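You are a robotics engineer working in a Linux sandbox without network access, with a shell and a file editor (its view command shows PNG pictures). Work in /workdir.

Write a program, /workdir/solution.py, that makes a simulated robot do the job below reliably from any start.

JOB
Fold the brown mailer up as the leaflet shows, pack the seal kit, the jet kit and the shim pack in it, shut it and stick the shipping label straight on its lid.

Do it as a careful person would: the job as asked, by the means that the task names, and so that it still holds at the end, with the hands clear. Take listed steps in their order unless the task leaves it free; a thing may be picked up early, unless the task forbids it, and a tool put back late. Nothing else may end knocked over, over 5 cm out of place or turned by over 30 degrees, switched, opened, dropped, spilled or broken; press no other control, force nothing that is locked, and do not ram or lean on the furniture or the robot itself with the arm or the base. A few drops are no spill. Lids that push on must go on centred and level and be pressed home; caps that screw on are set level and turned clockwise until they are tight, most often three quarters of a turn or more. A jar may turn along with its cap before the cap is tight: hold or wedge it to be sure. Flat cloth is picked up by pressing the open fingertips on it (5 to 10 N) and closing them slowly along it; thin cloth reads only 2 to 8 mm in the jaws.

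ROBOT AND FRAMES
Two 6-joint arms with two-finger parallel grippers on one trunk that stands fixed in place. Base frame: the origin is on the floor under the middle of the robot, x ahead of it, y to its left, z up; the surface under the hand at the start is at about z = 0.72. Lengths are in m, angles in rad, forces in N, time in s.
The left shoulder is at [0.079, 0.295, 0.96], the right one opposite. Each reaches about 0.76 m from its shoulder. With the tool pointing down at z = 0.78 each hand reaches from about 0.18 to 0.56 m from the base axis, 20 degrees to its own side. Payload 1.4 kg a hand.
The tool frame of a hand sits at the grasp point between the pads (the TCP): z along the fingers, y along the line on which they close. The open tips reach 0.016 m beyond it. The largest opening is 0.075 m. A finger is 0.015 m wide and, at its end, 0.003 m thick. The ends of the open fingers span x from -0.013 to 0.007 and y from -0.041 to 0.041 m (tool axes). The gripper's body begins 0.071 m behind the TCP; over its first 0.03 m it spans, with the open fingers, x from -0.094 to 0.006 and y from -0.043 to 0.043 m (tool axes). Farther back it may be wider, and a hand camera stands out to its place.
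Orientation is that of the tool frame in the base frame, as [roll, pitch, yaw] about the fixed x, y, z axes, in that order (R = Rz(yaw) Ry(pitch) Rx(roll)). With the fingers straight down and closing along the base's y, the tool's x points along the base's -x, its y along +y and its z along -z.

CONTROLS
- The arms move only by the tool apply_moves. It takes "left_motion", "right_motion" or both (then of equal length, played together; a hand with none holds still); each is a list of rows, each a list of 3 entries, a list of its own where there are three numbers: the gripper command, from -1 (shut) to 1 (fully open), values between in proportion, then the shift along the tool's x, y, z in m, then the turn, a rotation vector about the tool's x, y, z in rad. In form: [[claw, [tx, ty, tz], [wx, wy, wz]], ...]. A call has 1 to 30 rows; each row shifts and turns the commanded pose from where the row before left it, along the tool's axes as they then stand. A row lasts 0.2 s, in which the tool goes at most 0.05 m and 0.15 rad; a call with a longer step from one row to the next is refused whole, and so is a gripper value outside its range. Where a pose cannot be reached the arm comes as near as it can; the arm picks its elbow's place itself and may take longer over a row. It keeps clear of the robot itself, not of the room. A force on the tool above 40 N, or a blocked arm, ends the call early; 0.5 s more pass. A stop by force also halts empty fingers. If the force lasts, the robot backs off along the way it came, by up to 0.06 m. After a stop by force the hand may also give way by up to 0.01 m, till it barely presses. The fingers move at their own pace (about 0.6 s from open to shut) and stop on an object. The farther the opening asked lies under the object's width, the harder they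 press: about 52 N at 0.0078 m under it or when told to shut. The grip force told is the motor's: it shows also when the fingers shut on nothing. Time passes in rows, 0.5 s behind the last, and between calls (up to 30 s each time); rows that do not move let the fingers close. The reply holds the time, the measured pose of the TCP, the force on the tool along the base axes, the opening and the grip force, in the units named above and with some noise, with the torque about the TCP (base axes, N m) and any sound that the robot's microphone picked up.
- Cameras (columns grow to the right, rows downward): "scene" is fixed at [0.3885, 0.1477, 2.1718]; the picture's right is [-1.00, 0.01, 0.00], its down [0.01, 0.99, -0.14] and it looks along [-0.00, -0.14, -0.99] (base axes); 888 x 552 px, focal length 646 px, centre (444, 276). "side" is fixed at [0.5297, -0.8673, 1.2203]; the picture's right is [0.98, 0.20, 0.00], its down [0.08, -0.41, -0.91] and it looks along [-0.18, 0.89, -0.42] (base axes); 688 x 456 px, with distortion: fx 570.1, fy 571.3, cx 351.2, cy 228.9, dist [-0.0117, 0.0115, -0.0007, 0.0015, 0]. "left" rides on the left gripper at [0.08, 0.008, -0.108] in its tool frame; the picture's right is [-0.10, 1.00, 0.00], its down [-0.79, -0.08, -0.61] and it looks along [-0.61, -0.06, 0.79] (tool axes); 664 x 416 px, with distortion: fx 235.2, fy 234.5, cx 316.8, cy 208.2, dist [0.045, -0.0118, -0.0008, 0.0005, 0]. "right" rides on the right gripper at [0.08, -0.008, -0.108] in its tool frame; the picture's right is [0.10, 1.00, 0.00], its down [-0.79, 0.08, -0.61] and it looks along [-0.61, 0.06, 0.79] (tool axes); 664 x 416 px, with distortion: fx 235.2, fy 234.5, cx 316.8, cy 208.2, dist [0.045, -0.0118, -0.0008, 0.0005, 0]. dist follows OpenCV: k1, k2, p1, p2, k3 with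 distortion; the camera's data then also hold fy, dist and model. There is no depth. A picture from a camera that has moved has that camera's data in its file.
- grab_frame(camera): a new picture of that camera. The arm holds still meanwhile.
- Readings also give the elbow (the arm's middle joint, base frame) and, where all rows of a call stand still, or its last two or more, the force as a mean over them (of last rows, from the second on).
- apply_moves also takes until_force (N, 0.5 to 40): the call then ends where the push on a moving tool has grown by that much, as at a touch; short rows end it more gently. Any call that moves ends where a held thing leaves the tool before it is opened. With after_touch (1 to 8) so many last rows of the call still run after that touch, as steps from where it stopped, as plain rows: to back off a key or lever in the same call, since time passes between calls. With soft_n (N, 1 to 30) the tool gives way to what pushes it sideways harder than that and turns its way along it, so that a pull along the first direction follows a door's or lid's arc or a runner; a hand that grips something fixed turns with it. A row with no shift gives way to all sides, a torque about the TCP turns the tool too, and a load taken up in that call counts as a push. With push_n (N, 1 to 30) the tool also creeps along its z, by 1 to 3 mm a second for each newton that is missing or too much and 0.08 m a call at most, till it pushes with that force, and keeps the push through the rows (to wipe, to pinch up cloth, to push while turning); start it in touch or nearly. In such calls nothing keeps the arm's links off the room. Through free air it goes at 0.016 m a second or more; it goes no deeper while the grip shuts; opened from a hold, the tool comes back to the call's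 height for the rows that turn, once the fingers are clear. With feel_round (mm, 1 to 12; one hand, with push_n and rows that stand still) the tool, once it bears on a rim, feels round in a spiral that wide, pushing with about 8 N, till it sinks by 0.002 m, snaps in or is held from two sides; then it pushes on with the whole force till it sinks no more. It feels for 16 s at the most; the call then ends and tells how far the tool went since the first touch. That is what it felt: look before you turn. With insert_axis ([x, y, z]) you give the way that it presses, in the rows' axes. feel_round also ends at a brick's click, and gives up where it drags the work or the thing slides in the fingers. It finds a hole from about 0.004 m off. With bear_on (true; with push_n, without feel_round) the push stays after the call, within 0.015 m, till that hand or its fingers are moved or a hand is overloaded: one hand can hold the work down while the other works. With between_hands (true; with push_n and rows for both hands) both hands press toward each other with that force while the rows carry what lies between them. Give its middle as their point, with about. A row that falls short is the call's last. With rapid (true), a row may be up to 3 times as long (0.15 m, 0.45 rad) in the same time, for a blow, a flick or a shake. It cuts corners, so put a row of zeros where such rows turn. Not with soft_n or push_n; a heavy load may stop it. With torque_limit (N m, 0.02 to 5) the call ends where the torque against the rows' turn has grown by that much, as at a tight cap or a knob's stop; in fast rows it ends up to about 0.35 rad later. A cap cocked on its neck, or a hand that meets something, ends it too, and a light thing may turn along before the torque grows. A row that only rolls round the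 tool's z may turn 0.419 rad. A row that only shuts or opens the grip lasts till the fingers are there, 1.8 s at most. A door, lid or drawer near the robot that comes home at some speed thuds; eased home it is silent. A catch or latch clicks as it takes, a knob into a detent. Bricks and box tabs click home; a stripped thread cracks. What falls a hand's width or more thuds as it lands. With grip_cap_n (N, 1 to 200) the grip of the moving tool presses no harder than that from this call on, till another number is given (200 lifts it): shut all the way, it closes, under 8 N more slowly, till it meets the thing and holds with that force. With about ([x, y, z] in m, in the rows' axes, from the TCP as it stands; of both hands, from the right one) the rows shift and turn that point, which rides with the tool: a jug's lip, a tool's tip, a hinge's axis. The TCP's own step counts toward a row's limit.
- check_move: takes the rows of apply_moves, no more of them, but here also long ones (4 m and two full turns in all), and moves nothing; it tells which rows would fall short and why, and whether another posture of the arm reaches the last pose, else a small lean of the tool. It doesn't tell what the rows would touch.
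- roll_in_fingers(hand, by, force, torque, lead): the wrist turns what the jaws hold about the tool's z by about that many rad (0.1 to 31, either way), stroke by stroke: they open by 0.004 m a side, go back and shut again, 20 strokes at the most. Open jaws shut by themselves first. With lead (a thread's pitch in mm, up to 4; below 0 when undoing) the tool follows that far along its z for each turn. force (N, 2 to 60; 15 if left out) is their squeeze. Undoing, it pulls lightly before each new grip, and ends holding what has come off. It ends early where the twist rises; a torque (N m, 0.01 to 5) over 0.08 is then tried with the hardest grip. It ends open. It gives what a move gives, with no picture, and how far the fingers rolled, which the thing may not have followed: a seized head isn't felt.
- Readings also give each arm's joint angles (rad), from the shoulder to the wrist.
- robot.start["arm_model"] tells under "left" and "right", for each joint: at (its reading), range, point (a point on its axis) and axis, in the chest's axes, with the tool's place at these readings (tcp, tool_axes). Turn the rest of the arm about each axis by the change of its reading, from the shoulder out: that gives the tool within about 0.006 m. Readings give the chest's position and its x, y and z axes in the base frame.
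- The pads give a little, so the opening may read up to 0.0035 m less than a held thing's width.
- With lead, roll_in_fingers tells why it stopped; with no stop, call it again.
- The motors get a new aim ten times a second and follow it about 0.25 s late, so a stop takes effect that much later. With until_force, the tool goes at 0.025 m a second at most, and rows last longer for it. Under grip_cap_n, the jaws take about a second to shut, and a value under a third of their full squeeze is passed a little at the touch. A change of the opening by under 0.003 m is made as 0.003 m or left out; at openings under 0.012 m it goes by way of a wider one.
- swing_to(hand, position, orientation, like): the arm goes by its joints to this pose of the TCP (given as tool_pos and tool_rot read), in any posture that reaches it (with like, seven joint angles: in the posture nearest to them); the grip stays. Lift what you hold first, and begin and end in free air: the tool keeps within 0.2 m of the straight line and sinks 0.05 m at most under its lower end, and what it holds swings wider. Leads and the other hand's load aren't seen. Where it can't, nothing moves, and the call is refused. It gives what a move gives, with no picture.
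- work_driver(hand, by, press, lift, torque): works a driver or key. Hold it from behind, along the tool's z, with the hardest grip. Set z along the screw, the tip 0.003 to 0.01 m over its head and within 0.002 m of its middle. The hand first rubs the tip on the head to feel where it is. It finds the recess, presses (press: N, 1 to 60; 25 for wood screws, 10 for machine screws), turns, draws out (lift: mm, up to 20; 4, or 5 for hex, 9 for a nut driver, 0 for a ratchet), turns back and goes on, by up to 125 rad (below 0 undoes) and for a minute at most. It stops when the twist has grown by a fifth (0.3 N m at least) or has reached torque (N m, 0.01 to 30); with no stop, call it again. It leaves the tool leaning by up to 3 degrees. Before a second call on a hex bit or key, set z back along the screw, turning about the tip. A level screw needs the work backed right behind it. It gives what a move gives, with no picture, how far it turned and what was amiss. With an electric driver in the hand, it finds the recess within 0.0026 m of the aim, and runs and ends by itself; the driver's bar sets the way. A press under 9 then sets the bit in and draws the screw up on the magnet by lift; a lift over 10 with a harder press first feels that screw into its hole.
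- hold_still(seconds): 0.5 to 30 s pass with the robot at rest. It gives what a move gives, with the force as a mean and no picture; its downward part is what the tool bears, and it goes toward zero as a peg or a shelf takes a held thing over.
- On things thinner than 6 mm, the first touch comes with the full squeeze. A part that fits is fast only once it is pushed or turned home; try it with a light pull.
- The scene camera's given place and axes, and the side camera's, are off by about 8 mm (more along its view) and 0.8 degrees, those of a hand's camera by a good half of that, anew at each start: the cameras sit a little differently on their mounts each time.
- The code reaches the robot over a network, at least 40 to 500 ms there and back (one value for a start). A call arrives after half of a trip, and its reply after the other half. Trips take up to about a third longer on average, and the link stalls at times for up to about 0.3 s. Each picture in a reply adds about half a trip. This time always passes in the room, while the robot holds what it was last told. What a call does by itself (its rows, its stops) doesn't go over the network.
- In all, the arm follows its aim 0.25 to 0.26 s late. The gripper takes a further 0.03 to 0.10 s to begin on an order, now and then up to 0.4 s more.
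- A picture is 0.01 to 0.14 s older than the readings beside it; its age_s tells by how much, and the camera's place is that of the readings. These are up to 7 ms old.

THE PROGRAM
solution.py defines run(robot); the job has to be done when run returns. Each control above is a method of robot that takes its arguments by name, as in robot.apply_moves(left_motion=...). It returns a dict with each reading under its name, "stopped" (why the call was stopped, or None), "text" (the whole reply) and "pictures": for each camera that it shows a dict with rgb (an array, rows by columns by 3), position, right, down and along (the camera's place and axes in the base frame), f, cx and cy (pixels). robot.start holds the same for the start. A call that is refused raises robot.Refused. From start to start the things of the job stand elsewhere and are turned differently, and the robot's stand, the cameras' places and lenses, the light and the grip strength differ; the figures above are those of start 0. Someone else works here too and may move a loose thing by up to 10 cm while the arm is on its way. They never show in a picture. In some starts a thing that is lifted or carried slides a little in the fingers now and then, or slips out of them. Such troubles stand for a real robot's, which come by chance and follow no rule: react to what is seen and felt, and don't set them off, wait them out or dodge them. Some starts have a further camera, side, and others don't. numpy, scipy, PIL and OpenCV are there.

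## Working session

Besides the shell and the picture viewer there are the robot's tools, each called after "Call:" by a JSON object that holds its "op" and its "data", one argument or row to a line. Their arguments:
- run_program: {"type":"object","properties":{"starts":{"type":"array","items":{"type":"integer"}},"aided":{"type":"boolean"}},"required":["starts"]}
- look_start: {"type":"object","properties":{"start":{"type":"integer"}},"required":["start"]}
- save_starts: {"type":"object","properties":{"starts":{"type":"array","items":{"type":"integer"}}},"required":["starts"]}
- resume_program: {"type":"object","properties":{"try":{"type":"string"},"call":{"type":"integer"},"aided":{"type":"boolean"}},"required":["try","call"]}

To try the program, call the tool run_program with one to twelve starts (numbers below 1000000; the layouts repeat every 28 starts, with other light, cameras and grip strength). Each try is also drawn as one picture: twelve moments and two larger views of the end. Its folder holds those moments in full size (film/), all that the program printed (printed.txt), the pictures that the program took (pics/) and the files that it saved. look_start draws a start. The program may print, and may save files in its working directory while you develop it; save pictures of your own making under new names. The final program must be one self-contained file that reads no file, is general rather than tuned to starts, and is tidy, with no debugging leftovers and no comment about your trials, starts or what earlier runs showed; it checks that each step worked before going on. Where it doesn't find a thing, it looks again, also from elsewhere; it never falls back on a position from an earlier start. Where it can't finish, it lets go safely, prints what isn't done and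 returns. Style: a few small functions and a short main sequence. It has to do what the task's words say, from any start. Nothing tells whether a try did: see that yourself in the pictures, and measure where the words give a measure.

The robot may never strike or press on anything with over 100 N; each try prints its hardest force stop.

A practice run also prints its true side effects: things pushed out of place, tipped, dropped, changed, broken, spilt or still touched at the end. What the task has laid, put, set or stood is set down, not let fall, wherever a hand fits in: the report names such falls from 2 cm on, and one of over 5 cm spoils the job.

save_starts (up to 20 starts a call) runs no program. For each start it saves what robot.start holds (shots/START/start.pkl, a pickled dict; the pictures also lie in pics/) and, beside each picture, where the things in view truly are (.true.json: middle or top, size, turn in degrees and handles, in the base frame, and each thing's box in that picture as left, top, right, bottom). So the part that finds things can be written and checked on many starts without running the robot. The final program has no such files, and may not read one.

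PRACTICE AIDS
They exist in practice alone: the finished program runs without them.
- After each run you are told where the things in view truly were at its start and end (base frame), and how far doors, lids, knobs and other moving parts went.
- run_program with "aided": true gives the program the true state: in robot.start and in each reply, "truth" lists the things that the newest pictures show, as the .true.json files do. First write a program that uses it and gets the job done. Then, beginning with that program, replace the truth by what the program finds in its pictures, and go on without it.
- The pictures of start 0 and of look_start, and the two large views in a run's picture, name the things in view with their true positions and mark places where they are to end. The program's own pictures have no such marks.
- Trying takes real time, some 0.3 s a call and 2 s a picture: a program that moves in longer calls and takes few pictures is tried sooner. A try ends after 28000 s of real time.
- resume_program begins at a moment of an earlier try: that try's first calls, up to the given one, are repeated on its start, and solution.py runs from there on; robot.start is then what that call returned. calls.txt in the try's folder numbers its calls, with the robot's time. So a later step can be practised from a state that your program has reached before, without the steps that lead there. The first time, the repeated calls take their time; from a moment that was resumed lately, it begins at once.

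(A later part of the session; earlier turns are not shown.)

```bash
cd /workdir; cat src/e_bot.py src/g_fold.py
```

```text
# ---------------------------------------------------------------- the robot

POSE_SPREAD = {'x': .02, 'y': .02, 'yaw': 4}


def spread_of(name, sigmas):
    return {(name, i): sigma for i, sigma in enumerate(sigmas)}


def angles(name, low, high):
    return [{name: angle} for angle in range(low, high + 1, 5)]


class Bot:
    """The robot, and what it knows: state holds the mailer's pose, its creases' angles and the cameras' corrections."""

    def __init__(self, robot):
        self.robot, self.reply = robot, robot.start
        self.arms = {s: Arm(robot.start, name) for s, name in HAND.items()}
        self.state = {'x': .33, 'y': 0, 'yaw': SQUARE, **dict.fromkeys(PANELS, 0)}
        self.things = {}                    # the poses of the board, the kits and the label
        self.table = self.line = self.board_home = None

    @property
    def pose(self):
        return pose_of(self.state)

    def go(self, ways, poses=(), **options):
        """Move the hands through their waypoints together. These are in the mailer's frame, or in the hand's of poses."""
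        plans = {s: self.arms[s].plan([way.seen_from(dict(poses).get(s, self.pose)) for way in ways[s]]) for s in ways}
        n = max(map(len, plans.values()))
        plans = {s: plan + plan[-1:] * (n - len(plan)) for s, plan in plans.items()}
        for i in range(0, n, 30):
            rows = {HAND[s] + '_motion': self.arms[s].rows(plan[i:i + 30]) for s, plan in plans.items()}
            self.reply = self.robot.apply_moves(**rows, **options)
            if self.reply['stopped'] or 'short' in self.reply['text']:
                for arm in self.arms.values():
                    arm.reset(self.reply, False)
                raise Upset(self.reply['stopped'] or 'a move fell short')

    def move(self, s, ways, pose=None, cap=None):
        """Move one hand; cap limits its squeeze from here on."""
        self.go({s: ways}, {} if pose is None else {s: pose}, **({'grip_cap_n': cap} if cap else {}))

    def reaches(self, s, way):
        way = way.seen_from(self.pose)
        return self.arms[s].solve(way.tip, way.R, self.arms[s].q) is not None

    def can(self, s, ways, pose):
        """Whether the hand could go through these waypoints."""
        arm = self.arms[s]
        try:
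            plan = arm.plan([way.seen_from(pose) for way in ways])
        except Upset:
            return False
        commands = [arm.told] + [row[1] for row in plan[::-(len(plan) // 30 + 1)][::-1]]
        rows = [[2 * arm.gap / OPEN - 1] + [part.tolist() for part in arm.step(*pair)] for pair in zip(commands, commands[1:])]
        return 'short' not in self.robot.check_move(**{HAND[s] + '_motion': rows})['text']

    def width(self, s):
        return self.reply[HAND[s] + '_grip_width']

    def felt(self, s, finger=None):
        """Where the readings put the fingertips, or the finger on that side, in the mailer's frame."""
        arm, (origin, axes) = self.arms[s], frame(self.pose)
        tip, R = arm.tip(arm.read(self.reply))
        tip, y = axes.T @ (tip - origin), axes.T @ R[:, 1]
        return tip if finger is None else tip + y * np.sign(y @ finger) * self.width(s) / 2

    def here(self, s, shift=(0, 0, 0), pose=None, **options):
        """A waypoint where the hand was last sent, without its push."""
        arm, (origin, axes) = self.arms[s], frame(self.pose if pose is None else pose)
        tip, R = arm.tip(arm.q)
        return at(axes.T @ (tip - origin) + shift, axes.T @ R, **{'gap': arm.gap, **options})

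    def rise(self, s, z=.14, pose=None):
        """Waypoints that ease the hand's push and lift it to at least this height."""
        here = self.here(s, pose=pose, rows=2)
        return [here] * bool(self.arms[s].force.any()) + [here.shifted(Z * max(z - here.tip[2], 0), rows=1)]

    def back_off(self):
        """Let go of everything and lift both hands."""
        for s in HAND:
            gap = min(max(self.width(s) + .012, .025), OPEN)
            try:
                self.move(s, [self.here(s, rows=3), self.here(s, gap=gap, rows=3), self.here(s, .03 * Z, gap=gap, pace=.015)], cap=200)
                self.move(s, self.rise(s, .17))
            except Upset:
                pass

    def view(self, s=None):
        """A new picture from that hand's camera, or from the scene camera."""
        name, arm = HAND.get(s, 'scene'), self.arms.get(s)
        picture = self.robot.grab_frame(camera=name)['pictures'][name]
        return View(picture, name, arm, arm and arm.read(self.reply)).aim(self.state)

    def stand_back(self, sides, x, y, z=.17):
        """Take these hands to where their cameras see that place from either side."""
        spots = {s: at((np.clip(x, .31, .43), np.clip(y - s * .22, -.33, .33), z), rz(SQUARE) @ along(s, 35, 0, 10), .05) for s in sides}
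        self.go({s: self.rise(s, .15, WORLD) + [spot, replace(spot, rows=2)] for s, spot in spots.items()}, dict.fromkeys(sides, WORLD))
        self.resume(sides)

    def resume(self, sides):
        """After a stop, tell hands that are in free air to stay just where they are, so that their command is known again."""
        for arm in (self.arms[s] for s in sides if not self.arms[s].sure):
            position, orientation, joints = (self.reply[f'{arm.name}_{key}'] for key in ('tool_pos', 'tool_rot', 'joint angles'))
            arm.reset(self.reply, True)
            self.reply = self.robot.swing_to(hand=arm.name, position=position, orientation=orientation, like=joints)

    def look(self, *choices, sides=(1, -1)):
        """Stand back and measure the mailer's pose, and the creases in choices (each a list of ways they may stand)."""
        for ahead, z, span in (0, .17, .12), (-.03, .22, .25):
            self.stand_back(sides, self.state['x'] + ahead, self.state['y'], z)
            state = track([self.view()] + [self.view(s) for s in sides], self.state, choices, span)
            if state:
                self.state = state
                return
        raise GiveUp('the mailer is not to be seen')

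    def until(self, done, act, choices, what, tries=3):
        """Act and look, till the look shows that it is done."""
        for _ in range(tries):
            if done():
                return
            try:
                act()
            except Upset:
                self.back_off()
            self.look(*choices)
            if self.state['base']:
                self.move(1, [at((.165, .02, z), across(1, 10, 10), 0, pace=pace) for z, pace in ((.12, .035), (.004, .008), (.12, .02))])
                self.look(*choices)
        if not done():
            raise GiveUp(what)


def track(views, state, choices, span):
    """The state that fits these pictures, the first of them the scene camera's; None if the mailer isn't in them."""
    def score(guess):
        return sum(likeness(view, guess) for view in views) - .1 * sum(abs(guess[name] - state[name]) for name in PANELS)

    def choose(guess):
        for choice in choices:
            guess = max(({**guess, **folds} for folds in choice), key=score)
        return guess

    def settle(guess):
        pose, _ = search(views[0], views[0].card, outlines(guess), expected, span, expected[2] + np.arange(-30, 31, 3), border=3)
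        guess, _ = fit(views, {**guess, **dict(zip(POSE_SPREAD, pose))}, POSE_SPREAD, (12, 8, 5))
        return fit(views, choose(choose(guess)), {**POSE_SPREAD, **loose, **creases}, (8, 5, 3, 3))

    expected, creases = pose_of(state), {name: 8 for choice in choices for name in choice[0]}
    loose = {key: sigma for view in views for key, sigma in spread_of(view.name, [.0007] * 3 + [.15] * 3).items()}
    guesses = [{**state, 'base': 0}, choose({**state, 'base': 0})]
    if 20 < guesses[1]['back wall'] < 60:
        guesses.append({**guesses[1], 'base': guesses[1]['back wall']})
    new, agreeing = max(map(settle, guesses), key=lambda result: score(result[0]))
    return {key: state[key] if key in loose else new[key] for key in state} if sum(agreeing) > 40 else None


def likeness(view, state):
    """How much card, less how much table, the model covers in a picture; card counts less where a panel's shade is uneven."""
    card, shade = view.aim(state).card[::2, ::2], view.shade[::2, ::2]
    numbers = np.zeros(card.shape, np.uint8)
    panels = sorted((place(outline, pose_of(state)) for outline in outlines(state)), key=lambda p: -np.linalg.norm(p.mean(0) - view.eye))
    for i, panel in enumerate(panels):
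        cv2.fillPoly(numbers, [np.round(view.project(panel) * 8).astype(np.int32)], i + 1, cv2.LINE_8, 4)
    covered = numbers > 0
    card, shade, numbers = card[covered], shade[covered], numbers[covered]
    weight = np.maximum(card, 0)
    means = np.bincount(numbers, weight * shade) / (np.bincount(numbers, weight) + 1e-6)
    return (card - weight * np.minimum(((shade - means[numbers]) / .5) ** 2, 1)).sum()
# ---------------------------------------------------------------- folding

def press(bot, s, u, v, R, gap, force):
    """Hold the blank down with the fingertips."""
    bot.move(s, bot.rise(s, .12) + [at((u, v, .12), R, gap), at((u, v, .018), R, gap), at((u, v, .003), R, gap, pace=.01),
                                    at((u, v, .003), R, gap, force=-force * Z)])


def straddle(bot, s, hinge, out, length, top, cap=12):
    """Raise a flap that lies flat: one finger bears on its crease, the other grips its edge, and the hand tips over."""
    gap, push = min(OPEN, length + .012), .012

    def lean(angle):
        aside = max(0, -angle) * slant
        return across(s, angle, aside) if out[0] else along(s, aside, angle)

    def outer(d, z, angle=7, **options):
        return at(hinge + out * d + Z * z, lean(angle), gap, out, **options)

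    def inner(angle, **options):
        return at(hinge + out * (length - gap - push) + Z * .0027, lean(angle), gap, -out, **options)

    for slant in .35, .5, .65, .8, .95:
        if bot.reaches(s, inner(-top).shifted(-.012 * out + .015 * Z)):
            break
    bot.move(s, bot.rise(s, .1) + [outer(length + .008, .08), outer(length + .008, .012),
                                   outer(length + .008, -.001, force=-2 * Z, pace=.008)])
    for force in np.arange(3, 13, 1.5):
        bot.move(s, [outer(length - push, -.001, force=-2 * Z - force * out, rows=2)])
        slid = length - (bot.felt(s, out) - hinge) @ out
        if slid > .003:
            break
    hinge = hinge - slid * out
    seated = inner(2, force=-19 * Z - 2 * out, rows=3)
    seated.contact *= .3
    try:
        bot.move(s, [seated, replace(seated, gap=gap - .005)], cap=cap)
        tipped = inner(-top, force=-19 * Z, grip=0)
        bot.move(s, [inner(a, force=-19 * Z - out, grip=gap - .008) for a in (2, -4)] +
                 [inner(-10, force=-19 * Z, grip=0), tipped, replace(tipped, rows=2)])
        bot.move(s, [inner(-top, force=-8 * Z, grip=OPEN, rows=2), inner(-top, grip=OPEN)], cap=200)
    except Upset:
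        bot.move(s, [bot.here(s, gap=OPEN, rows=2)], cap=200)
    bot.move(s, [bot.here(s, .015 * Z), outer(length + .006, .06, 5, grip=OPEN)])


def bend_inner_wall(bot, s):
    name = HAND[s] + ' inner wall'

    def act():
        straddle(bot, s, np.array([s * .181, 0, 0]), s * U, .0695 * cos(bot.state[name] * .8), 36)
        bot.state[name] += 11

    bot.until(lambda: bot.state[name] > 17, act, [angles(name, 0, 60)], f'the {name} does not lift', 5)


def fold_over(bot, s, hinge, out, length, lean):
    """Get a finger under a lifted ear, and sweep the ear right over and flat."""
    def finger(d, z, angle, gap=OPEN, **options):
        return at(hinge + out * d + Z * z, lean(angle), gap, out, **options)

    def push(a):
        return 3.2 * (Z * cos(a) - out * sin(a))

    def arc(a, angle=10, gap=.038, share=1., **options):
        r = length - .022
        return finger(r * cos(a) + HALF * sin(a), HALF + r * sin(a) - HALF * cos(a), angle, gap, force=share * push(a), **options)

    bot.move(s, [finger(length + .008, .1, 25), finger(length + .008, .03, 25), finger(length + .006, .005, 30),
                 finger(length - .016, .006, 30, pace=.012, force=.5 * push(60)),
                 finger(length * cos(40) - .013, length * sin(40) - .018, 30, pace=.012, force=.8 * push(50)),
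                 arc(60, 25, .05, pace=.012), arc(85, 15, pace=.015, rows=2)])
    bot.move(s, [arc(a) for a in (100, 115, 130)])
    bot.move(s, [arc(145), arc(160), arc(178, share=1.8, rows=4)])
    bot.move(s, [arc(165, share=.5, rows=2), arc(140, share=.3), finger(-.022, .1, 10, .038)])


def fold_back_ear(bot, s):
    name, hinge = HAND[s] + ' back ear', np.array([s * .1, .09, 0])

    def act():
        if bot.state[name] < 9:
            straddle(bot, s, hinge, s * U, .058, 40, 10)
            bot.state[name] += 12
        else:
            press(bot, -s, -s * .06, .06, along(-s, 22), OPEN, 20)
            fold_over(bot, s, hinge, s * U, .058, lambda a: across(s, a, max(0, a - 5) * .8))
            bot.state[name] = 92

    bot.until(lambda: bot.state[name] > 72, act, [angles(name, 0, 130)], f'the {name} does not fold', 6)


def ear_grip(s, wall, front, gap=0, down=0, inward=0, **options):
    """The hand at a back ear, with the back wall at that angle."""
    tip = np.array([s * .099, .0615, HALF]) + .054 * (V * cos(wall + 45) + Z * sin(wall + 45))
    return at(tip, across(s, 0, front), gap, force=-down * Z - s * inward * U, **options)


def take_ear(bot, s, wall, front, aside=0):
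    opened = ear_grip(s, wall, front, .06).shifted(s * aside * U)
    over = opened.shifted(.05 * Z - .01 * V, R=across(s, 0, front + 8))
    bot.move(s, bot.rise(s) + [over.shifted(.02 * Z), over, opened, replace(opened, rows=2), ear_grip(s, wall, front, rows=4)], cap=200)
    if not .001 < bot.width(s) < .006:
        raise Upset('missed the ear')


def turn_wall(s, start, end, front):
    return [ear_grip(s, a, front + a - start + 4 * min(1, (a - start) / 10), down=4) for a in np.linspace(start, end, 6)]


def leave_ear(bot, s):
    bot.move(s, [bot.here(s, gap=.03, rows=3), bot.here(s, (s * .01, -.03, .05), gap=.03)])


def front_wall_x(bot):
    """Where the blank must lie for a finger to reach the table in front of it."""
    return max(.4, table_front(bot) + .16)


def rolling_y(bot):
    """Nearer to the robot the feeder is less in the way, and the blank lies more to the middle."""
    return min(bot.line, max(.02, bot.line - .038))


def crease_back_wall(bot):
    """Stand the back wall up by its ears, hand over hand, so that it stays part of the way up, and slide the blank on."""
    def act():
        take_ear(bot, 1, bot.state['back wall'], -6)
        bot.move(1, turn_wall(1, bot.state['back wall'], 48, -6))
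        bot.state['back wall'] = 46
        take_ear(bot, -1, 46, 4, .012)
        bot.state.update(zip(POSE_SPREAD, (front_wall_x(bot), bot.line, SQUARE)))
        bot.go({s: [ear_grip(s, 47, front, down=1, rows=rows) for rows in (8, 2)] for s, front in ((1, 45), (-1, 5))})
        leave_ear(bot, 1)
        bot.move(-1, turn_wall(-1, 46, 90, 4))
        bot.move(1, bot.rise(1) + [at((.2, .02, .14), across(1, 15, 15), .06)])
        bot.move(-1, [ear_grip(-1, a, a - 42, down=4) for a in (80, 70, 60, 50)])
        leave_ear(bot, -1)
        bot.state['back wall'] = 39

    choices = [angles('back wall', 0, 70)] + [angles(side + ' back ear', 60, 120) for side in HAND.values()]
    bot.until(lambda: bot.state['back wall'] > 27, act, choices, 'the back wall does not rise')


def pinch(name, folds, u, v, toward, back, gap=0, z=0, **options):
    """The jaws about a panel at (u, v) of the flat blank; the fingers point toward, the hand's back points back."""
    R, t = panel_frames(folds)[name]
    return at(t + R @ [u, v, z], R @ np.c_[-back, np.cross(back, toward), toward], gap, **options)


def overfold_front_wall(bot, s):
    """Pinch the lifted front wall, turn it inwards and press it down on the base, so that it springs back to upright."""
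    def grip(a, gap=0, lag=0, **options):
        way = pinch('front wall', {'front wall': a}, s * .03, -.1175, V * cos(15) - s * U * sin(15), -s * U * cos(15) - V * sin(15))
        return at(way.tip, rx(lag) @ way.R, gap, -V * sin(a) - Z * cos(a), **options)

    def bear(a, lean, force, back=0, gap=.032, **options):
        return at(on_panel('front wall', {'front wall': a}, s * .03, -.1175, -HALF), rx(41 - lean) @ grip(131).R, gap, -V,
                  force=-force * Z + back * V, **options)

    start = max(bot.state['front wall'], 58)
    if bot.state['front wall'] < 50:
        bot.move(s, bot.rise(s) + [at((s * .03, v, z), grip(58).R, .05, -V, pace=pace)
                                   for v, z, pace in ((-.142, .06, .035), (-.135, .013, .02), (-.118, .011, .008))])
        bot.move(s, [grip(a, lag=a - 58, rows=2) for a in (30, 45, 58)] + [grip(58, rows=2, force=-4 * Z)])
    else:
        opened = replace(grip(start), gap=.04)
        bot.move(s, bot.rise(s) + [opened.shifted(.05 * Z), opened, replace(opened, rows=3), grip(start, rows=4)])
    if not .001 < bot.width(s) < .007:
        raise Upset('missed the front wall')
    bot.move(s, [grip(a, force=-5 * Z) for a in np.linspace(start, 90, 4)[1:]])
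    pulled = grip(90, force=-2 * Z - 2 * V, pace=.02)
    bot.move(s, [pulled, replace(pulled, rows=2)], (max(.345, table_front(bot) + .085), rolling_y(bot), bot.state['yaw']))
    x, y, _ = place(bot.felt(s) - grip(90).tip, bot.pose)
    bot.state.update({'x': x, 'y': y, 'front wall': 129})
    bot.move(s, [grip(a, force=-6 * Z) for a in (90, 100, 110, 120, 131, 131)])
    bot.look(sides=(-s,))
    press(bot, -s, -s * .117, .036, across(-s, 0, 18), OPEN, 20)
    bot.state.update({'front wall': 92, 'left front ear': -40, 'right front ear': -40})
    bot.move(s, [bear(131, 41, 6, 3.5, 0, rows=2), bear(133, 41, 6, 4, .01, rows=2), bear(136, 38, 7, 4.5, .02, rows=2)])
    bot.move(s, [bear(139, 28, 9, 4.5), bear(141, 10, 14, 5)])
    bot.move(s, [bear(146, 8, 24, 5, rows=2), bear(150, 8, 32, 4, rows=2), bear(152, 8, 32, 3, rows=10)])
    for a in 160, 168:
        bot.move(s, [bear(a, 8, 30, 2, rows=15)])
    bot.move(s, [bear(165, 8, 12, 1, rows=2), bear(150, 8, 4, 1), bear(130, 8, 2, 1), bear(110, 5, 1, 1), bear(92, 0, 0),
                 bear(84, 0, 0, 0, .05), at((s * .03, -.0615, .13), bear(88, 0, 0).R, .05)])


def fold_front_wall(bot):
    def act():
        if bot.state['front wall'] > 16:
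            if bot.state['x'] < .428:
                bring_mailer(bot, .442)
            return overfold_front_wall(bot, s)
        if not front_wall_x(bot) - .014 < bot.state['x'] < .445:
            bring_mailer(bot, front_wall_x(bot))
        straddle(bot, s, np.array([s * .04, -.0615, 0]), -V, .071 - bot.state['front wall'] / 4000, 38)
        bot.state['front wall'] += 11

    s = 1 if bot.line < .01 else -1
    choices = [angles('front wall', 0, 120), [{side + ' front ear': a for side in HAND.values()} for a in range(-70, 11, 10)]]
    bot.until(lambda: bot.state['front wall'] > 87, act, choices, 'the front wall does not stay up', 7)


def fold_front_ear(bot, s):
    name = HAND[s] + ' front ear'

    def grip(a, gap=0, depth=.018, r=.038, **options):
        return pinch(name, {'front wall': 87, name: a}, s * (.1 + r), depth - .13, V, s * U, gap, **options)

    def act():
        press(bot, -s, -s * .155, 0, across(-s, 0, 10), .03, 12)
        start = max(bot.state[name], 24)
        if bot.state[name] < 0:
            bot.move(s, [grip(20, OPEN, -.06, .008, z=-.028), grip(20, OPEN, r=.008, z=-.028)])
            bot.move(s, [grip(20, .06, z=-.004), grip(24, rows=4)])
        else:
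            bot.move(s, [grip(start, .06, -.06), grip(start, .06), grip(start, .06, rows=3), grip(start, rows=4)])
        if not .001 < bot.width(s) < .007:
            raise Upset('missed the ear')
        bot.move(s, [grip(a, force=-1.5 * Z) for a in np.linspace(start, 165, 11)] + [grip(165, rows=8)])
        bot.move(s, [grip(a) for a in np.linspace(165, 95, 5)] + [grip(95, .03, rows=3), grip(95, .03, -.05)])
        bot.state[name] = 91

    bot.until(lambda: bot.state[name] > 70, act, [angles(name, -70, 125), angles('front wall', 75, 100)], f'the {name} does not fold')


def side_folds(s, outer, top, inner):
    return {f'{HAND[s]} {name}': a for name, a in (('outer wall', outer), ('wall top', top), ('inner wall', inner))}


def roll_finger(s, outer, bend, lean, gap, r=.038, normal=3, tangent=0):
    """The inner finger on the inner wall's outside, r from its crease, while the side is rolled up."""
    top, slope, share = np.interp(bend, [0, 55, 140, 180], [0, 14, 95, 90]), outer + bend, np.clip((outer - 15) / 60, 0, 1)
    tip = on_panel(HAND[s] + ' inner wall', side_folds(s, outer, top, bend - top), s * (.181 + r), -.015 + .023 * share, -HALF)
    force = normal * (Z * cos(slope) - s * U * sin(slope)) + tangent * (Z * sin(slope) + s * U * cos(slope))
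    return at(tip + s * U * .003 * np.clip((180 - slope) / 60, 0, 1), across(s, lean, 25 + 14 * share), gap, -s * U,
              force=force, pace=.014)


def roll_side(bot, s, holder, anchor):
    """Scoop the side up and roll its inner wall over the ears. holder(wall, push) gives the other hand's waypoint."""
    def scoop(u, z, **options):
        return at((s * u, -.015, z), across(s, 42, 25), 0, **options)

    inward = -s * U
    bot.go({s: [scoop(.2635, .1), scoop(.2655, .014), scoop(.2635, .006, rows=2), scoop(.2385, .006, pace=.012),
                scoop(.2215, .018, pace=.01, force=1.5 * Z + 2 * inward), scoop(.2035, .03, pace=.012, force=2 * Z + 2 * inward)],
            -s: [holder(85, 0)] * 3 + [holder(85, 2)]}, {-s: anchor})
    for wall, push, stages in [
            (85, 3, [(15, 45, 38, 0), (25, 42, 34, 0), (35, 42, 30, 0), (50, 42, 25, 0, .034), (65, 40, 20, 0, .03), (78, 42, 15, .03, .026)]),
            (86, 4, [(88, 55, 10, .05, .026, 4), (90, 75, 8, .06, .028, 5, 1)]),
            (88, 4, [(90, 95, 6, .065, .034, 5, 1), (90, 115, 4, .065, .042, 5, 1)]),
            (89, 0, [(90, 130, 2, .06, .046, 4), (90, 145, 0, .05, .05, 4)]),
            (89, 0, [(90, 160, -2, .035, .052, 3), (90, 172, -4, .02, .052, 1)])]:
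        bot.go({s: [roll_finger(s, *stage) for stage in stages], -s: [holder(wall, push)]}, {-s: anchor})
    bot.state.update({**side_folds(s, 90, 85, 95), 'back wall': 90, 'front wall': 90})


def latch_side(bot, s):
    """Squeeze the double wall to bring its tabs over their slots, and press it down with the palm till they click."""
    def clamp(gap, force=0, z=.015, v=.014, rows=1):
        return at((s * .102, v, z), across(s, -4, 40), gap, force=-force * Z, palm=.08, rows=rows)

    bot.move(s, [clamp(.02, 0, .02, rows=2), clamp(0, 0, .02, rows=6)], cap=25)
    if bot.width(s) > .02:
        raise Upset('the inner wall did not go in')
    bot.move(s, [clamp(.014, 0, .02, rows=3), clamp(.014, rows=2), clamp(.014, 10, rows=3)])
    for force, gap in [(force, gap) for force in (16, 20, 24, 27) for gap in (0, .014)]:
        if 'click' in bot.reply['text']:
            break
        bot.move(s, [clamp(.014 - gap, force), clamp(gap, force, rows=6)], cap=28)
    bot.move(s, [clamp(bot.arms[s].gap, rows=3), clamp(.03, rows=3), clamp(.03, 0, .1, -.02)], cap=200)


def side_choices(s):
    return [[side_folds(s, *folds) for folds in [(90, 85, 95), (0, 0, 20), (15, 5, 30), (35, 20, 45), (50, 40, 60), (70, 55, 80)]],
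            angles('back wall', 30, 95)]


def side_stands(bot, s):
    return bot.state[HAND[s] + ' outer wall'] > 80 and bot.state['back wall'] > 80


def fold_left_side(bot):
    """The right hand holds the back wall up by its right ear while the left hand rolls the left side."""
    def act():
        anchor, start = bot.pose, bot.state['back wall']
        take_ear(bot, 1, start, start - 41)
        bot.move(1, turn_wall(1, start, 82, start - 41))
        bot.state['back wall'] = 83
        bot.look(angles('back wall', 70, 95), sides=(-1,))
        roll_side(bot, -1, lambda wall, push: ear_grip(1, wall, wall - 38, down=4, inward=push, rows=3), anchor)
        latch_side(bot, -1)
        bot.move(1, [ear_grip(1, 89, 51, .03, rows=3), ear_grip(1, 89, 51, .03).shifted((0, -.03, .08))], anchor)

    bot.until(lambda: side_stands(bot, -1), act, side_choices(-1), 'the left side does not lock', 2)


def wall_grip(gap=0, z=.035, **options):
    return at((-.101, .005, z), across(-1, -3, 32), gap, **options)


def take_wall(bot):
    bot.move(-1, bot.rise(-1) + [wall_grip(.04, .11), wall_grip(.04), wall_grip(.04, rows=2), wall_grip(rows=5)], cap=10)
    if not .005 < bot.width(-1) < .016:
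        raise Upset('missed the side wall')


def carry_box(bot, target):
    """Slide the box, which the left hand holds by its side wall."""
    poses = path(bot.pose, target, 3)
    if not near(poses[0], target, .008, 2):
        ways = [wall_grip(force=-1.5 * Z, pace=.012, rows=2).seen_from(pose) for pose in [*poses, poses[-1]]]
        bot.state.update(zip(POSE_SPREAD, poses[-1]))
        bot.move(-1, [way.shifted(-TABLE * Z) for way in ways], WORLD)


def leave_wall(bot, pose=None):
    bot.move(-1, [wall_grip(rows=2), wall_grip(.04, rows=3), wall_grip(.04, .11)], pose, cap=200)


def fold_right_side(bot):
    """The left hand holds the finished side, clear of the feeder, while the right hand rolls the right side."""
    def act():
        take_wall(bot)
        x, y = rim_of(FEEDER, bot.things['label'])
        carry_box(bot, np.array([.395, max(bot.line, (y + np.interp(x, [.43, .46, .5, .7], [.44, .38, .38, .18])).max()), SQUARE]))
        anchor = bot.pose
        bot.move(-1, [wall_grip(force=-8 * Z)])
        bot.look(sides=(1,))
        roll_side(bot, 1, lambda wall, push: wall_grip(force=-8 * Z + .6 * push * U, rows=3), anchor)
        latch_side(bot, 1)
        leave_wall(bot, anchor)

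    bot.until(lambda: side_stands(bot, 1), act, side_choices(1), 'the right side does not lock', 2)


def bring_box(bot):
    """Stand the box where both hands reach it well."""
    target = np.array([.415, 0, SQUARE])

    def act():
        bot.stand_back([1], *target[:2])
        take_wall(bot)
        carry_box(bot, target)
        leave_wall(bot)

    bot.until(lambda: near(bot.pose, target, .012, 4), act, [angles('lid', -20, 20)], 'the box does not move')
```

```bash
cd /workdir; cat src/f_prepare.py src/h_finish.py
```

```text
# ---------------------------------------------------------------- making ready

def calibrate(bot):
    """Find the blank, and from pictures of it learn where the cameras and the fingertips truly are."""
    views = []
    for u, v, z, R in [(.25, 0, .17, lambda s: along(s, 20)), (.15, 0, .11, lambda s: across(s, 0, 35)),
                       (.18, .12, .12, lambda s: across(s, 0, 20)), (.14, .12, .2, lambda s: along(s, 35, 0, 45)),
                       (.14, .05, .22, lambda s: along(s, 40, 30))]:
        centre = (np.clip(bot.state['x'], .33, .38), np.clip(bot.state['y'], -.08, .02), SQUARE)
        bot.go({s: [at((s * u, v, z), R(s)), at((s * u, v, z), R(s), rows=2)] for s in HAND}, dict.fromkeys(HAND, centre))
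        if not views:
            views.append(bot.view())
            pose, _ = search(views[0], views[0].card, outlines({}), (.4, -.05, 0), .3, np.arange(-180, 180, 3), .005, border=3)
            bot.state.update(zip(POSE_SPREAD, pose))
        views += [bot.view(s) for s in HAND]
    state, spread = bot.state, {**POSE_SPREAD, **spread_of('scene', [.01] * 3 + [.8] * 3)}
    for name in HAND.values():
        mount = mount_shift([view for view in views if view.name == name])
        state.update(spread_of(name, [0] * 7 + [-1, .9, 0, 0, 0, *mount]))
        spread.update(spread_of(name, [.004, .004, .002, .4, .4, .4, .6, .4, .5, 2, 2, 4]))
    bot.state, agreeing = fit(views, state, spread, (30, 30, 20, 12, 8, 5, 3, 3))
    for arm in bot.arms.values():
        fix = corrections(bot.state, arm.name)
        arm.shift, arm.offset = fix[:3], np.radians(fix[6:12])
    bot.table = table_outline([view.aim(bot.state) for view in views[:1]])
    return min(agreeing) > 25


def survey(bot, *names):
    """Find these things from above, with the arms out of the way; what is hidden is sought with the arms elsewhere."""
    missing = list(names)
    for x, u in (.26, .11), (.22, .48), (.33, .25):
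        spots = {s: at((s * u, 0, .25), across(s, 10, 10), .05) for s in HAND}
        centre = (x, 0, SQUARE)
        bot.go({s: bot.rise(s, .17, centre) + [spot, spot] for s, spot in spots.items()}, dict.fromkeys(HAND, centre))
        bot.resume(HAND)
        view = bot.view()
        for name in list(missing):
            if name == 'label':
                pose = find_label(view, (.5, -.38, 0), .25)
            elif name == 'board':
                pose = board_under_kits(view) if bot.board_home is None else find_board(view, bot.things[name], .2)
            else:
                pose = find_kit(view, name, (.45, .2, 0), .4)
            if pose is not None:
                bot.things[name] = pose
                missing.remove(name)
        if not missing:
            return view
    raise GiveUp(f'the {missing[0]} is not to be seen')


def size_up(bot):
    if not (calibrate(bot) or calibrate(bot)):
        raise GiveUp('the blank is not to be seen')
    bot.table = cv2.convexHull(np.vstack([bot.table, table_outline([survey(bot, 'label', 'board')])]))
    bot.line = np.clip(feeder_side(bot.things['label']) + .31, -.04, .09)


def near(pose, target, distance, angle):
    return np.linalg.norm(pose[:2] - target[:2]) < distance and abs(wrap(pose[2] - target[2])) < angle


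def path(pose, target, n=6):
    return np.linspace(pose, [*target[:2], pose[2] + wrap(target[2] - pose[2])], n)


def rail_grip(pose, end, sign, z=.017, gap=0, **options):
    """The left hand at the board's rail, towards that end of it, leaning as far as its reach asks."""
    tip = place((end * .04, RAIL, z), pose) - TABLE * Z
    ray, direction = tip[:2] - shoulder(-1), pose[2] + 90 - sign * 90
    lean = np.interp(np.linalg.norm(ray), [.4, .56], [6, 35])
    ahead = ray @ [cos(direction), sin(direction)] / np.linalg.norm(ray)
    return at(tip, heading(direction, lean * np.clip(3 * ahead, -.5, 1)), gap, **options)


def slide_board(bot, target):
    """Take the board by its rail and slide it there."""
    def ways(end, sign):
        poses = path(bot.things['board'], target)
        over, down = (rail_grip(poses[0], end, sign, z, .036, pace=pace) for z, pace in ((.11, .035), (.017, .015)))
        return [[over, replace(over, rows=2)], [down, replace(down, rows=3), replace(down, gap=0, rows=5)],
                [rail_grip(pose, end, sign, pace=.015) for pose in [*poses, poses[-1], poses[-1]]],
                [rail_grip(poses[-1], end, sign, z, .036, rows=3) for z in (.017, .12)]]

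    def radius(end):
        return np.linalg.norm(rail_grip(bot.things['board'], end, 1).tip[:2] - shoulder(-1))

    outward = 1 if cos(path(bot.things['board'], target, 3)[1, 2] + 10) > 0 else -1
    options = [(end, sign) for sign in (outward, -outward) for end in sorted((1, -1), key=radius)]
    bot.move(-1, bot.rise(-1))
    option = next((option for option in options if bot.can(-1, sum(ways(*option), []), WORLD)), None)
    if option is None:
        raise GiveUp('the board is out of reach')
    bot.move(-1, ways(*option)[0], WORLD)
    seen = find_board(bot.view(-1), bot.things['board'], .03)
    if seen is None or not near(seen, bot.things['board'], .015, 6):
        raise Upset('the board is not where it was')
    bot.things['board'] = seen
    _, grip, slide, leave = ways(*option)
    bot.move(-1, grip, WORLD, cap=30)
    if not .006 < bot.width(-1) < .018:
        raise Upset('missed the rail')
    if bot.board_home is None:
        bot.board_home = seen
    bot.things['board'] = target
    bot.move(-1, slide, WORLD)
    bot.move(-1, leave, WORLD, cap=200)


def bring_board(bot, target, distance, angle):
    for tries_left in range(4, -1, -1):
        if near(bot.things['board'], target, distance, angle):
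            return
        if not tries_left:
            raise GiveUp('the board does not move')
        try:
            slide_board(bot, target)
        except Upset:
            bot.back_off()
        survey(bot, 'board')


def park_board(bot):
    bring_board(bot, parking(bot.things['board'], bot.line, bot.table), .018, 8)
    bot.look()


def put_board_back(bot):
    if bot.board_home is not None:
        x, y = rim_of(BOARD[0], bot.board_home)
        room = (y + np.maximum(x - .49, 0) * 5).min() - .135
        if room < bot.state['y']:
            bring_mailer(bot, bot.state['x'], room - .005)
        survey(bot, 'board')
        bring_board(bot, bot.board_home, .02, 10)


def drag(bot, target):
    """Press two closed grippers on the blank, or on the shut box, and slide it there."""
    def stance(s, pose, z=0., **options):
        tip = place(points[s] + z * Z, pose) - TABLE * Z
        out, front = np.interp(s * tip[1], [-.05, .15], [10, 25]), np.interp(tip[0], [.3, .52], [0, 28])
        return at(tip, rz(SQUARE) @ across(s, out, front), 0, **options)

    poses = path(bot.pose, target, 4)
    x, y, yaw = bot.pose
    if bot.state['lid'] > 45:
        points = {s: (s * .085, 0, LID_TOP) for s in HAND}
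    elif bot.state['back wall'] > 5:
        points = {s: (s * .145, 0, .003) for s in HAND}
    else:
        points = {s: rz(-yaw) @ (max(.04, .31 - x), -s * .11 - y / 4, .003) for s in HAND}
    ways = {s: bot.rise(s, .12, WORLD) + [stance(s, poses[0], .09), stance(s, poses[0], .012), stance(s, poses[0], pace=.01),
                                          stance(s, poses[0], force=-10 * Z)] for s in HAND}
    bot.go(ways, dict.fromkeys(HAND, WORLD))
    bot.state.update(zip(POSE_SPREAD, poses[-1]))
    pulls, poses = dict.fromkeys(HAND, 0), [*poses[1:], poses[-1]]
    for _ in range(4):
        lags = {s: rz(target[2]) @ (points[s] - bot.felt(s)) * [1, 1, 0] for s in HAND}
        lags = {s: lag * (np.linalg.norm(lag) > .004) for s, lag in lags.items()}
        if not np.any(list(lags.values())):
            break
        pulls = {s: .8 * pulls[s] + 4 * lag / (np.linalg.norm(lag) + .006) for s, lag in lags.items()}
        bot.go({s: [stance(s, pose, force=pulls[s] - 10 * Z, rows=3, pace=.015) for pose in poses] for s in HAND},
               dict.fromkeys(HAND, WORLD))
        poses = poses[-1:]


def bring_mailer(bot, x, y=None):
    target = np.array([x, bot.line if y is None else y, SQUARE])
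    bot.until(lambda: near(bot.pose, target, .012, 3.5), lambda: drag(bot, target), [], 'the mailer does not move', 7)


def table_front(bot):
    return next(x for x in np.arange(.05, .4, .004) if cv2.pointPolygonTest(bot.table, (x, bot.line), False) > 0)


# ---------------------------------------------------------------- packing, shutting, labelling

SLOTS = {'seal kit': .054, 'jet kit': -.055, 'shim pack': 0}
GATE = (-.25, -.02, .12)                    # the way to and from the box leads round its left wing


def kit_grip(bot, kit):
    """How the left hand is to stand at this kit, in the kit's frame."""
    pose = bot.things[kit]
    ray = pose[:2] - shoulder(-1)
    bearing = np.degrees(np.arctan2(ray[1], ray[0])) - pose[2]
    direction = bearing - 10 + wrap(10 - bearing, 180)
    for tilt in 0, 8, 16, 24:
        for way in direction, direction + 180:
            R = heading(way, 32, tilt * np.sign(wrap(bearing - way)))
            if bot.can(-1, [at((0, 0, .12), R), at(rz(bearing) @ (.012, 0, .015), R)], pose):
                return R
    raise GiveUp(f'the {kit} is out of reach')


def fetch_kit(bot, kit):
    """Pick the kit up; gives the hand's waypoint at it."""
    gap = KITS[kit][1] + .022
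    bot.move(-1, bot.rise(-1, .12) + [at(GATE, across(1, 0, 32), gap)])
    R = kit_grip(bot, kit)
    bot.move(-1, [at((0, 0, .115), R, gap), at((0, 0, .115), R, gap, rows=2)], bot.things[kit])
    on_board = cv2.pointPolygonTest(place(BOARD[0], bot.things['board'])[:, :2].astype(np.float32), bot.things[kit][:2], False) > 0
    seen = find_kit(bot.view(-1), kit, bot.things[kit], .03, PLANK * on_board)
    if seen is None or np.linalg.norm(seen[:2] - bot.things[kit][:2]) > .025:
        raise Upset(f'the {kit} is not where it was')
    bot.things[kit] = np.array([*seen[:2], bot.things[kit][2] + wrap(seen[2] - bot.things[kit][2], 180)])
    down = at((0, 0, PLANK * on_board + .004), R, gap, pace=.01)
    bot.move(-1, [down.shifted(.03 * Z, pace=.02), down.shifted(.03 * Z, rows=2), down, replace(down, rows=3),
                  replace(down, gap=0, rows=6)], bot.things[kit], cap=15)
    if abs(bot.width(-1) - KITS[kit][1]) > .008:
        raise Upset(f'missed the {kit}')
    return down


def stow_kit(bot, kit, down):
    u, gap = SLOTS[kit], KITS[kit][1] + .007
    R, z = across(1, -12 * np.sign(u), 32), .012 if u else .016
    bot.move(-1, [down.shifted(.03 * Z, gap=0, pace=.015), down.shifted(.1 * Z, gap=0, pace=.035)], bot.things[kit])
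    bot.move(-1, [at(GATE, R, 0), at((u, -.003, .105), R, 0), at((u, -.003, .105), R, 0, rows=2)])
    bot.move(-1, [at((u, -.003, .035), R, 0, pace=.02), at((u, -.003, z), R, 0, pace=.008), at((u, -.003, z), R, 0, rows=2),
                  at((u, -.003, z), R, gap, rows=4)])
    bot.move(-1, [at((u, -.003, .04), R, gap, pace=.015), at((u, -.003, .11), R, gap), at((-.17, -.003, .12), R, gap)], cap=200)


def packed(bot, kit):
    """Whether the kit, as last seen, lies in the box."""
    u, v, _ = rz(-bot.state['yaw']) @ (bot.things[kit] - bot.pose)
    return abs(u) < .085 and abs(v) < .045


def pack(bot):
    survey(bot, *KITS)
    for kit in KITS:
        def act():
            try:
                stow_kit(bot, kit, fetch_kit(bot, kit))
            except Upset:
                if abs(bot.width(-1) - KITS[kit][1]) < .008 and not bot.arms[-1].gap:
                    bot.move(-1, [bot.here(-1, (0, 0, .02 - bot.here(-1).tip[2]), pace=.01)])
                bot.back_off()
            survey(bot, *KITS)

        bot.until(lambda: packed(bot, kit), act, [], f'the {kit} does not go in', 4)


def tuck_grip(bot, s, angle=0, gap=0, r=.046, u=.03, **options):
    return pinch('tuck', {**bot.state, 'back wall': 90, 'tuck': angle}, s * u, .2515 + r,
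                 -V * cos(40) - s * U * sin(40), V * sin(40) - s * U * cos(40), gap, **options)


def take_tuck(bot, s):
    """Hold the upright lid by its tuck flap, and press the box down by it."""
    opened = tuck_grip(bot, s, 0, .045)
    bot.move(s, bot.rise(s, .16) + [at((s * .16, 0, .26), opened.R, .045), tuck_grip(bot, s, 0, .045, .085, .06), replace(opened, rows=4),
                                    replace(opened, rows=2), tuck_grip(bot, s, rows=4), tuck_grip(bot, s, force=-8 * Z)], cap=200)
    if not .001 < bot.width(s) < .007:
        raise Upset('missed the tuck flap')


def leave_tuck(bot, s):
    bot.move(s, [tuck_grip(bot, s, rows=2), tuck_grip(bot, s, 0, .045, rows=3), tuck_grip(bot, s, 0, .045, .085, .07),
                 at((s * .2, 0, .24), along(s, 50), .05)])


def fold_wing(bot, s):
    """Sweep the wing forward with one finger, then squeeze it against the lid so that it stays folded."""
    name = HAND[s] + ' wing'

    def finger(u, v, gap=.052, z=.142, **options):
        return at((s * u, v, z), along(s, 57), gap, -V, **options)

    def arc(a):
        return finger(.0915 + .046 * cos(a) + .003 * sin(a), .0615 - .046 * sin(a) + .005 * cos(a),
                      force=-3 * (V * cos(a) + s * U * sin(a)), pace=.012)

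    def squeeze(gap, u=.055, **options):
        return finger(u, np.interp(gap, [.04, .052, OPEN], [.063, .0675, .072]) - gap, gap, **options)

    def act():
        take_tuck(bot, -s)
        bot.move(s, [finger(.18, 0, z=.19), finger(.18, .078, z=.175), finger(.14, .078)])
        bot.move(s, [arc(a) for a in (0, 20, 40, 60, 75, 90)])
        bot.move(s, [finger(.055, .0155, force=-3 * s * U, pace=.012), finger(.055, .0155, force=-3 * s * U)])
        bot.move(s, [squeeze(gap) for gap in np.linspace(.047, .027, 5)] + [squeeze(.027, rows=8)])
        bot.move(s, [squeeze(gap) for gap in (.037, .047, .06, OPEN, OPEN)] + [squeeze(OPEN, .1, pace=.015), squeeze(OPEN, .17)])
        bot.state[name] = 84
        leave_tuck(bot, -s)

    bot.until(lambda: bot.state[name] > 70, act, [angles(name, 0, 110), angles('lid', -20, 20)], f'the {name} does not fold')


def shut_lid(bot):
    """The right hand bends the tuck flap and leads it in behind the front wall; the left hand presses the lid down."""
    def guide(lid, tuck, lean=45, gap=.03, share=1., r=.046, **options):
        normal = .23 / r * share
        tangent, a = (.24 - normal * (.119 * cos(tuck) + r)) / (.119 * sin(tuck)), lid + tuck
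        return at(on_panel('tuck', {'back wall': 90, 'lid': lid, 'tuck': tuck}, 0, .2515 + r, -HALF), along(1, 20, lean), gap, V,
                  force=normal * (-V * cos(a) - Z * sin(a)) + tangent * (Z * cos(a) - V * sin(a)), **options)

    def bear(lid, force=0, height=0, **options):
        return at(on_panel('lid', {'back wall': 90, 'lid': lid}, -.025, .1666, -HALF) + height * Z, along(-1, 45, -8), 0,
                  force=-force * (Z + .3 * V * cos(lid)), **options)

    def act():
        take_tuck(bot, 1)
        bot.move(1, [tuck_grip(bot, 1, a, force=-4 * Z) for a in np.linspace(0, 75, 6)])
        bot.move(1, [guide(2, 80, 72, .016, rows=2), guide(5, 92, 58), guide(15, 95, 48)])
        bot.go({1: [guide(30, 92, share=.8, pace=.012)] + [guide(45, 88, share=.65, pace=.012)] * 2,
                -1: [bear(45, rows=3).shifted((-.12, .02, .08))]})
        bot.move(-1, [bear(45, 0, .04), bear(45, 0, .008, pace=.015), bear(48, 4, pace=.006)])
        bot.go({1: [guide(47, 100, pace=.008), guide(49, 114, pace=.008), guide(49, 114)], -1: [bear(48, 4), bear(49, 6)]})
        bot.go({1: [guide(58, 113, rows=3), guide(68, 110, rows=3)], -1: [bear(58, 8, rows=3), bear(68, 9, rows=3)]})
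        bot.go({1: [bot.here(1, (0, -.015, .01), rows=2), bot.here(1, (.02, -.03, .08), rows=3)],
                -1: [bear(75, 12, rows=2), bear(90, 16, rows=6)]})
        bot.move(-1, [bear(90, rows=2), bear(90, 0, .08)])
        bot.state.update({'lid': 90, 'tuck': 90, 'left wing': 90, 'right wing': 90})

    choices = [[{'lid': lid, 'tuck': tuck} for lid in range(0, 91, 10) for tuck in (0, 30, 60, 90)]]
    bot.until(lambda: bot.state['lid'] > 84, act, choices, 'the lid does not stay shut', 1)


LABEL_SPOT = np.array([.02, 0, 90])         # the label's pose on the lid, as the leaflet shows it


def label_grip(x, z, gap, pitch, yaw, **options):
    return at((x, 0, z), rz(yaw) @ level(pitch), gap, **options)


def peel_label(bot):
    """Pinch the label where it stands out from the feeder, and lift it off. Gives the fingers' pitch and yaw against it."""
    for tries_left in 1, 0:
        ray = bot.things['label'][:2] - shoulder(1)
        stand = (*bot.things['label'][:2], np.degrees(np.arctan2(ray[1], ray[0])))
        over = at((-.03, 0, FEEDER_TOP + .09), heading(0, np.interp(np.linalg.norm(ray), [.45, .6], [20, 40])), .03)
        bot.move(1, bot.rise(1, .17, stand) + [over, replace(over, rows=2)], stand)
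        seen = find_label(bot.view(1), bot.things['label'], .03)
        if seen is not None:
            break
        if not tries_left:
            raise GiveUp('the label is not to be seen')
        survey(bot, 'label')

    def ways(pitch, yaw):
        return [label_grip(x, FEEDER_TOP + z, gap, pitch, yaw, **options) for x, z, gap, options in [
            (-.065, .09, .03, {}), (-.065, .015, .03, {}), (-.033, 0, .03, {'pace': .012}), (-.033, 0, .03, {'rows': 3}),
            (-.033, 0, 0, {'rows': 4}), (-.04, .015, 0, {'pace': .005}), (-.05, .09, 0, {})]]

    grips = sorted(((pitch, yaw) for pitch in (25, 32, 40, 46) for yaw in range(0, -41, -10)), key=lambda g: g[0] - g[1])
    grip = next((grip for grip in grips if bot.can(1, ways(*grip), seen)), None)
    if grip is None:
        raise GiveUp('the label is out of reach')
    bot.move(1, ways(*grip), seen, cap=200)
    return grip


def on_lid(bot):
    return np.array([*place((*LABEL_SPOT[:2], 0), bot.pose)[:2], bot.state['yaw'] + LABEL_SPOT[2]])


def aim_label(bot, hold):
    """Hold the label over the lid and see how it sits in the fingers. Gives the pose to lead the hand by."""
    target = on_lid(bot)
    bot.move(1, [hold(-.033, .08), hold(-.033, .05), hold(-.033, .05, rows=3)], target)
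    seen = find_label(bot.view(), target, .03, LID_TOP + .044)
    if seen is None:
        raise Upset('the label is not in the hand')
    twist = wrap(target[2] - seen[2], 180)
    return np.array([*(target + rz(twist) @ (target - seen))[:2], target[2] + twist])


def dab(v, z=0, force=0, u=0, **options):
    return at((LABEL_SPOT[0] + u, v, LID_TOP + z), along(-1, 50, -22, 25), 0, force=-force * Z, **options)


def wipe(v, z=0, force=0, drag=0, **options):
    return at((LABEL_SPOT[0], v, LID_TOP + z), along(1, 25, 0, 45), 0, force=-force * Z - drag * V, **options)


def stick_label(bot):
    """The right hand lays the label on; the left presses it down and holds it while the right slides out and wipes."""
    def hold(x, z, gap=0, steeper=0, **options):
        return label_grip(x, LID_TOP + z, gap, max(pitch + 8, 36) + steeper, yaw, **options)

    pitch, yaw = peel_label(bot)
    pose = aim_label(bot, hold)
    bot.move(1, [hold(-.03, .025, pace=.008), hold(-.033, .004, pace=.006), hold(-.033, .004, rows=3)], pose)
    bot.move(-1, [dab(.035, .06), dab(.035, .015), dab(.035, pace=.008), dab(.035, 0, 8, rows=3), dab(.035, .01, rows=2),
                  dab(.018, .01), dab(.018, rows=2), dab(.018, 0, 8, rows=3), dab(.018, .01, rows=2),
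                  dab(0, .01), dab(0, rows=2), dab(0, 0, 14, rows=3)])
    bot.move(1, [hold(-.033, .006, .01, rows=3), hold(-.055, .006, .01, 4, pace=.005), hold(-.055, .006, .01, 4, rows=3)], pose)
    bot.move(1, [hold(-.07, .006, .01, 12, pace=.01), hold(-.07, .025, .01, 12), hold(-.07, .035, .01, 12).shifted(-.07 * V)], pose)
    bot.move(1, [wipe(-.04, .06).shifted(.07 * U)])
    bot.move(-1, [dab(0, rows=3), dab(0, .02, pace=.01), dab(0, .05, u=-.08), dab(0, .012, u=-.08), dab(0, u=-.08, pace=.008),
                  dab(0, 0, 15, u=-.08)])
    bot.move(1, [wipe(.02, .05), wipe(.035, .015), wipe(.035, pace=.008), wipe(.035, 0, 6), wipe(-.041, 0, 6, 5, pace=.008),
                 wipe(-.041, 0, 6, 5, rows=2), wipe(-.041, rows=2), wipe(-.041, .06)])
    bot.move(-1, [dab(0, u=-.08, rows=3), dab(0, .08, u=-.15)])
    bot.look(angles('lid', 60, 95))
    seen = find_label(bot.view(), on_lid(bot), .05, LID_TOP)
    if seen is None or not near(np.array([*seen[:2], on_lid(bot)[2] + wrap(seen[2] - on_lid(bot)[2], 180)]), on_lid(bot), .015, 8):
        raise GiveUp('the label does not lie straight on the lid')


# ---------------------------------------------------------------- the job

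def both_sides(step):
    return lambda bot: [step(bot, s) for s in HAND]


STEPS = [
    ('find the things', size_up),
    ('slide the board out of the way', park_board),
    ('lay the blank square', lambda bot: bring_mailer(bot, np.clip(table_front(bot) + .15, .31, .335))),
    ('crease the inner walls', both_sides(bend_inner_wall)),
    ('fold the back ears', both_sides(fold_back_ear)),
    ('crease the back wall', crease_back_wall),
    ('fold the front wall', fold_front_wall),
    ('fold the front ears', both_sides(fold_front_ear)),
    ('square the blank again', lambda bot: bring_mailer(bot, .395, rolling_y(bot))),
    ('roll the left side', fold_left_side),
    ('roll the right side', fold_right_side),
    ('stand the box ready', bring_box),
    ('pack the kits', pack),
    ('fold the wings', both_sides(fold_wing)),
    ('shut the lid', shut_lid),
    ('stick the label on', stick_label),
    ('put the board back', put_board_back)]


def run(robot):
    bot = Bot(robot)
    for i, (_, step) in enumerate(STEPS):
        try:
            step(bot)
        except (GiveUp, Upset, robot.Refused) as reason:
            bot.back_off()
            print(f'Stopped: {reason}. Not done:', '; '.join(name for name, _ in STEPS[i:]))
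            return
```

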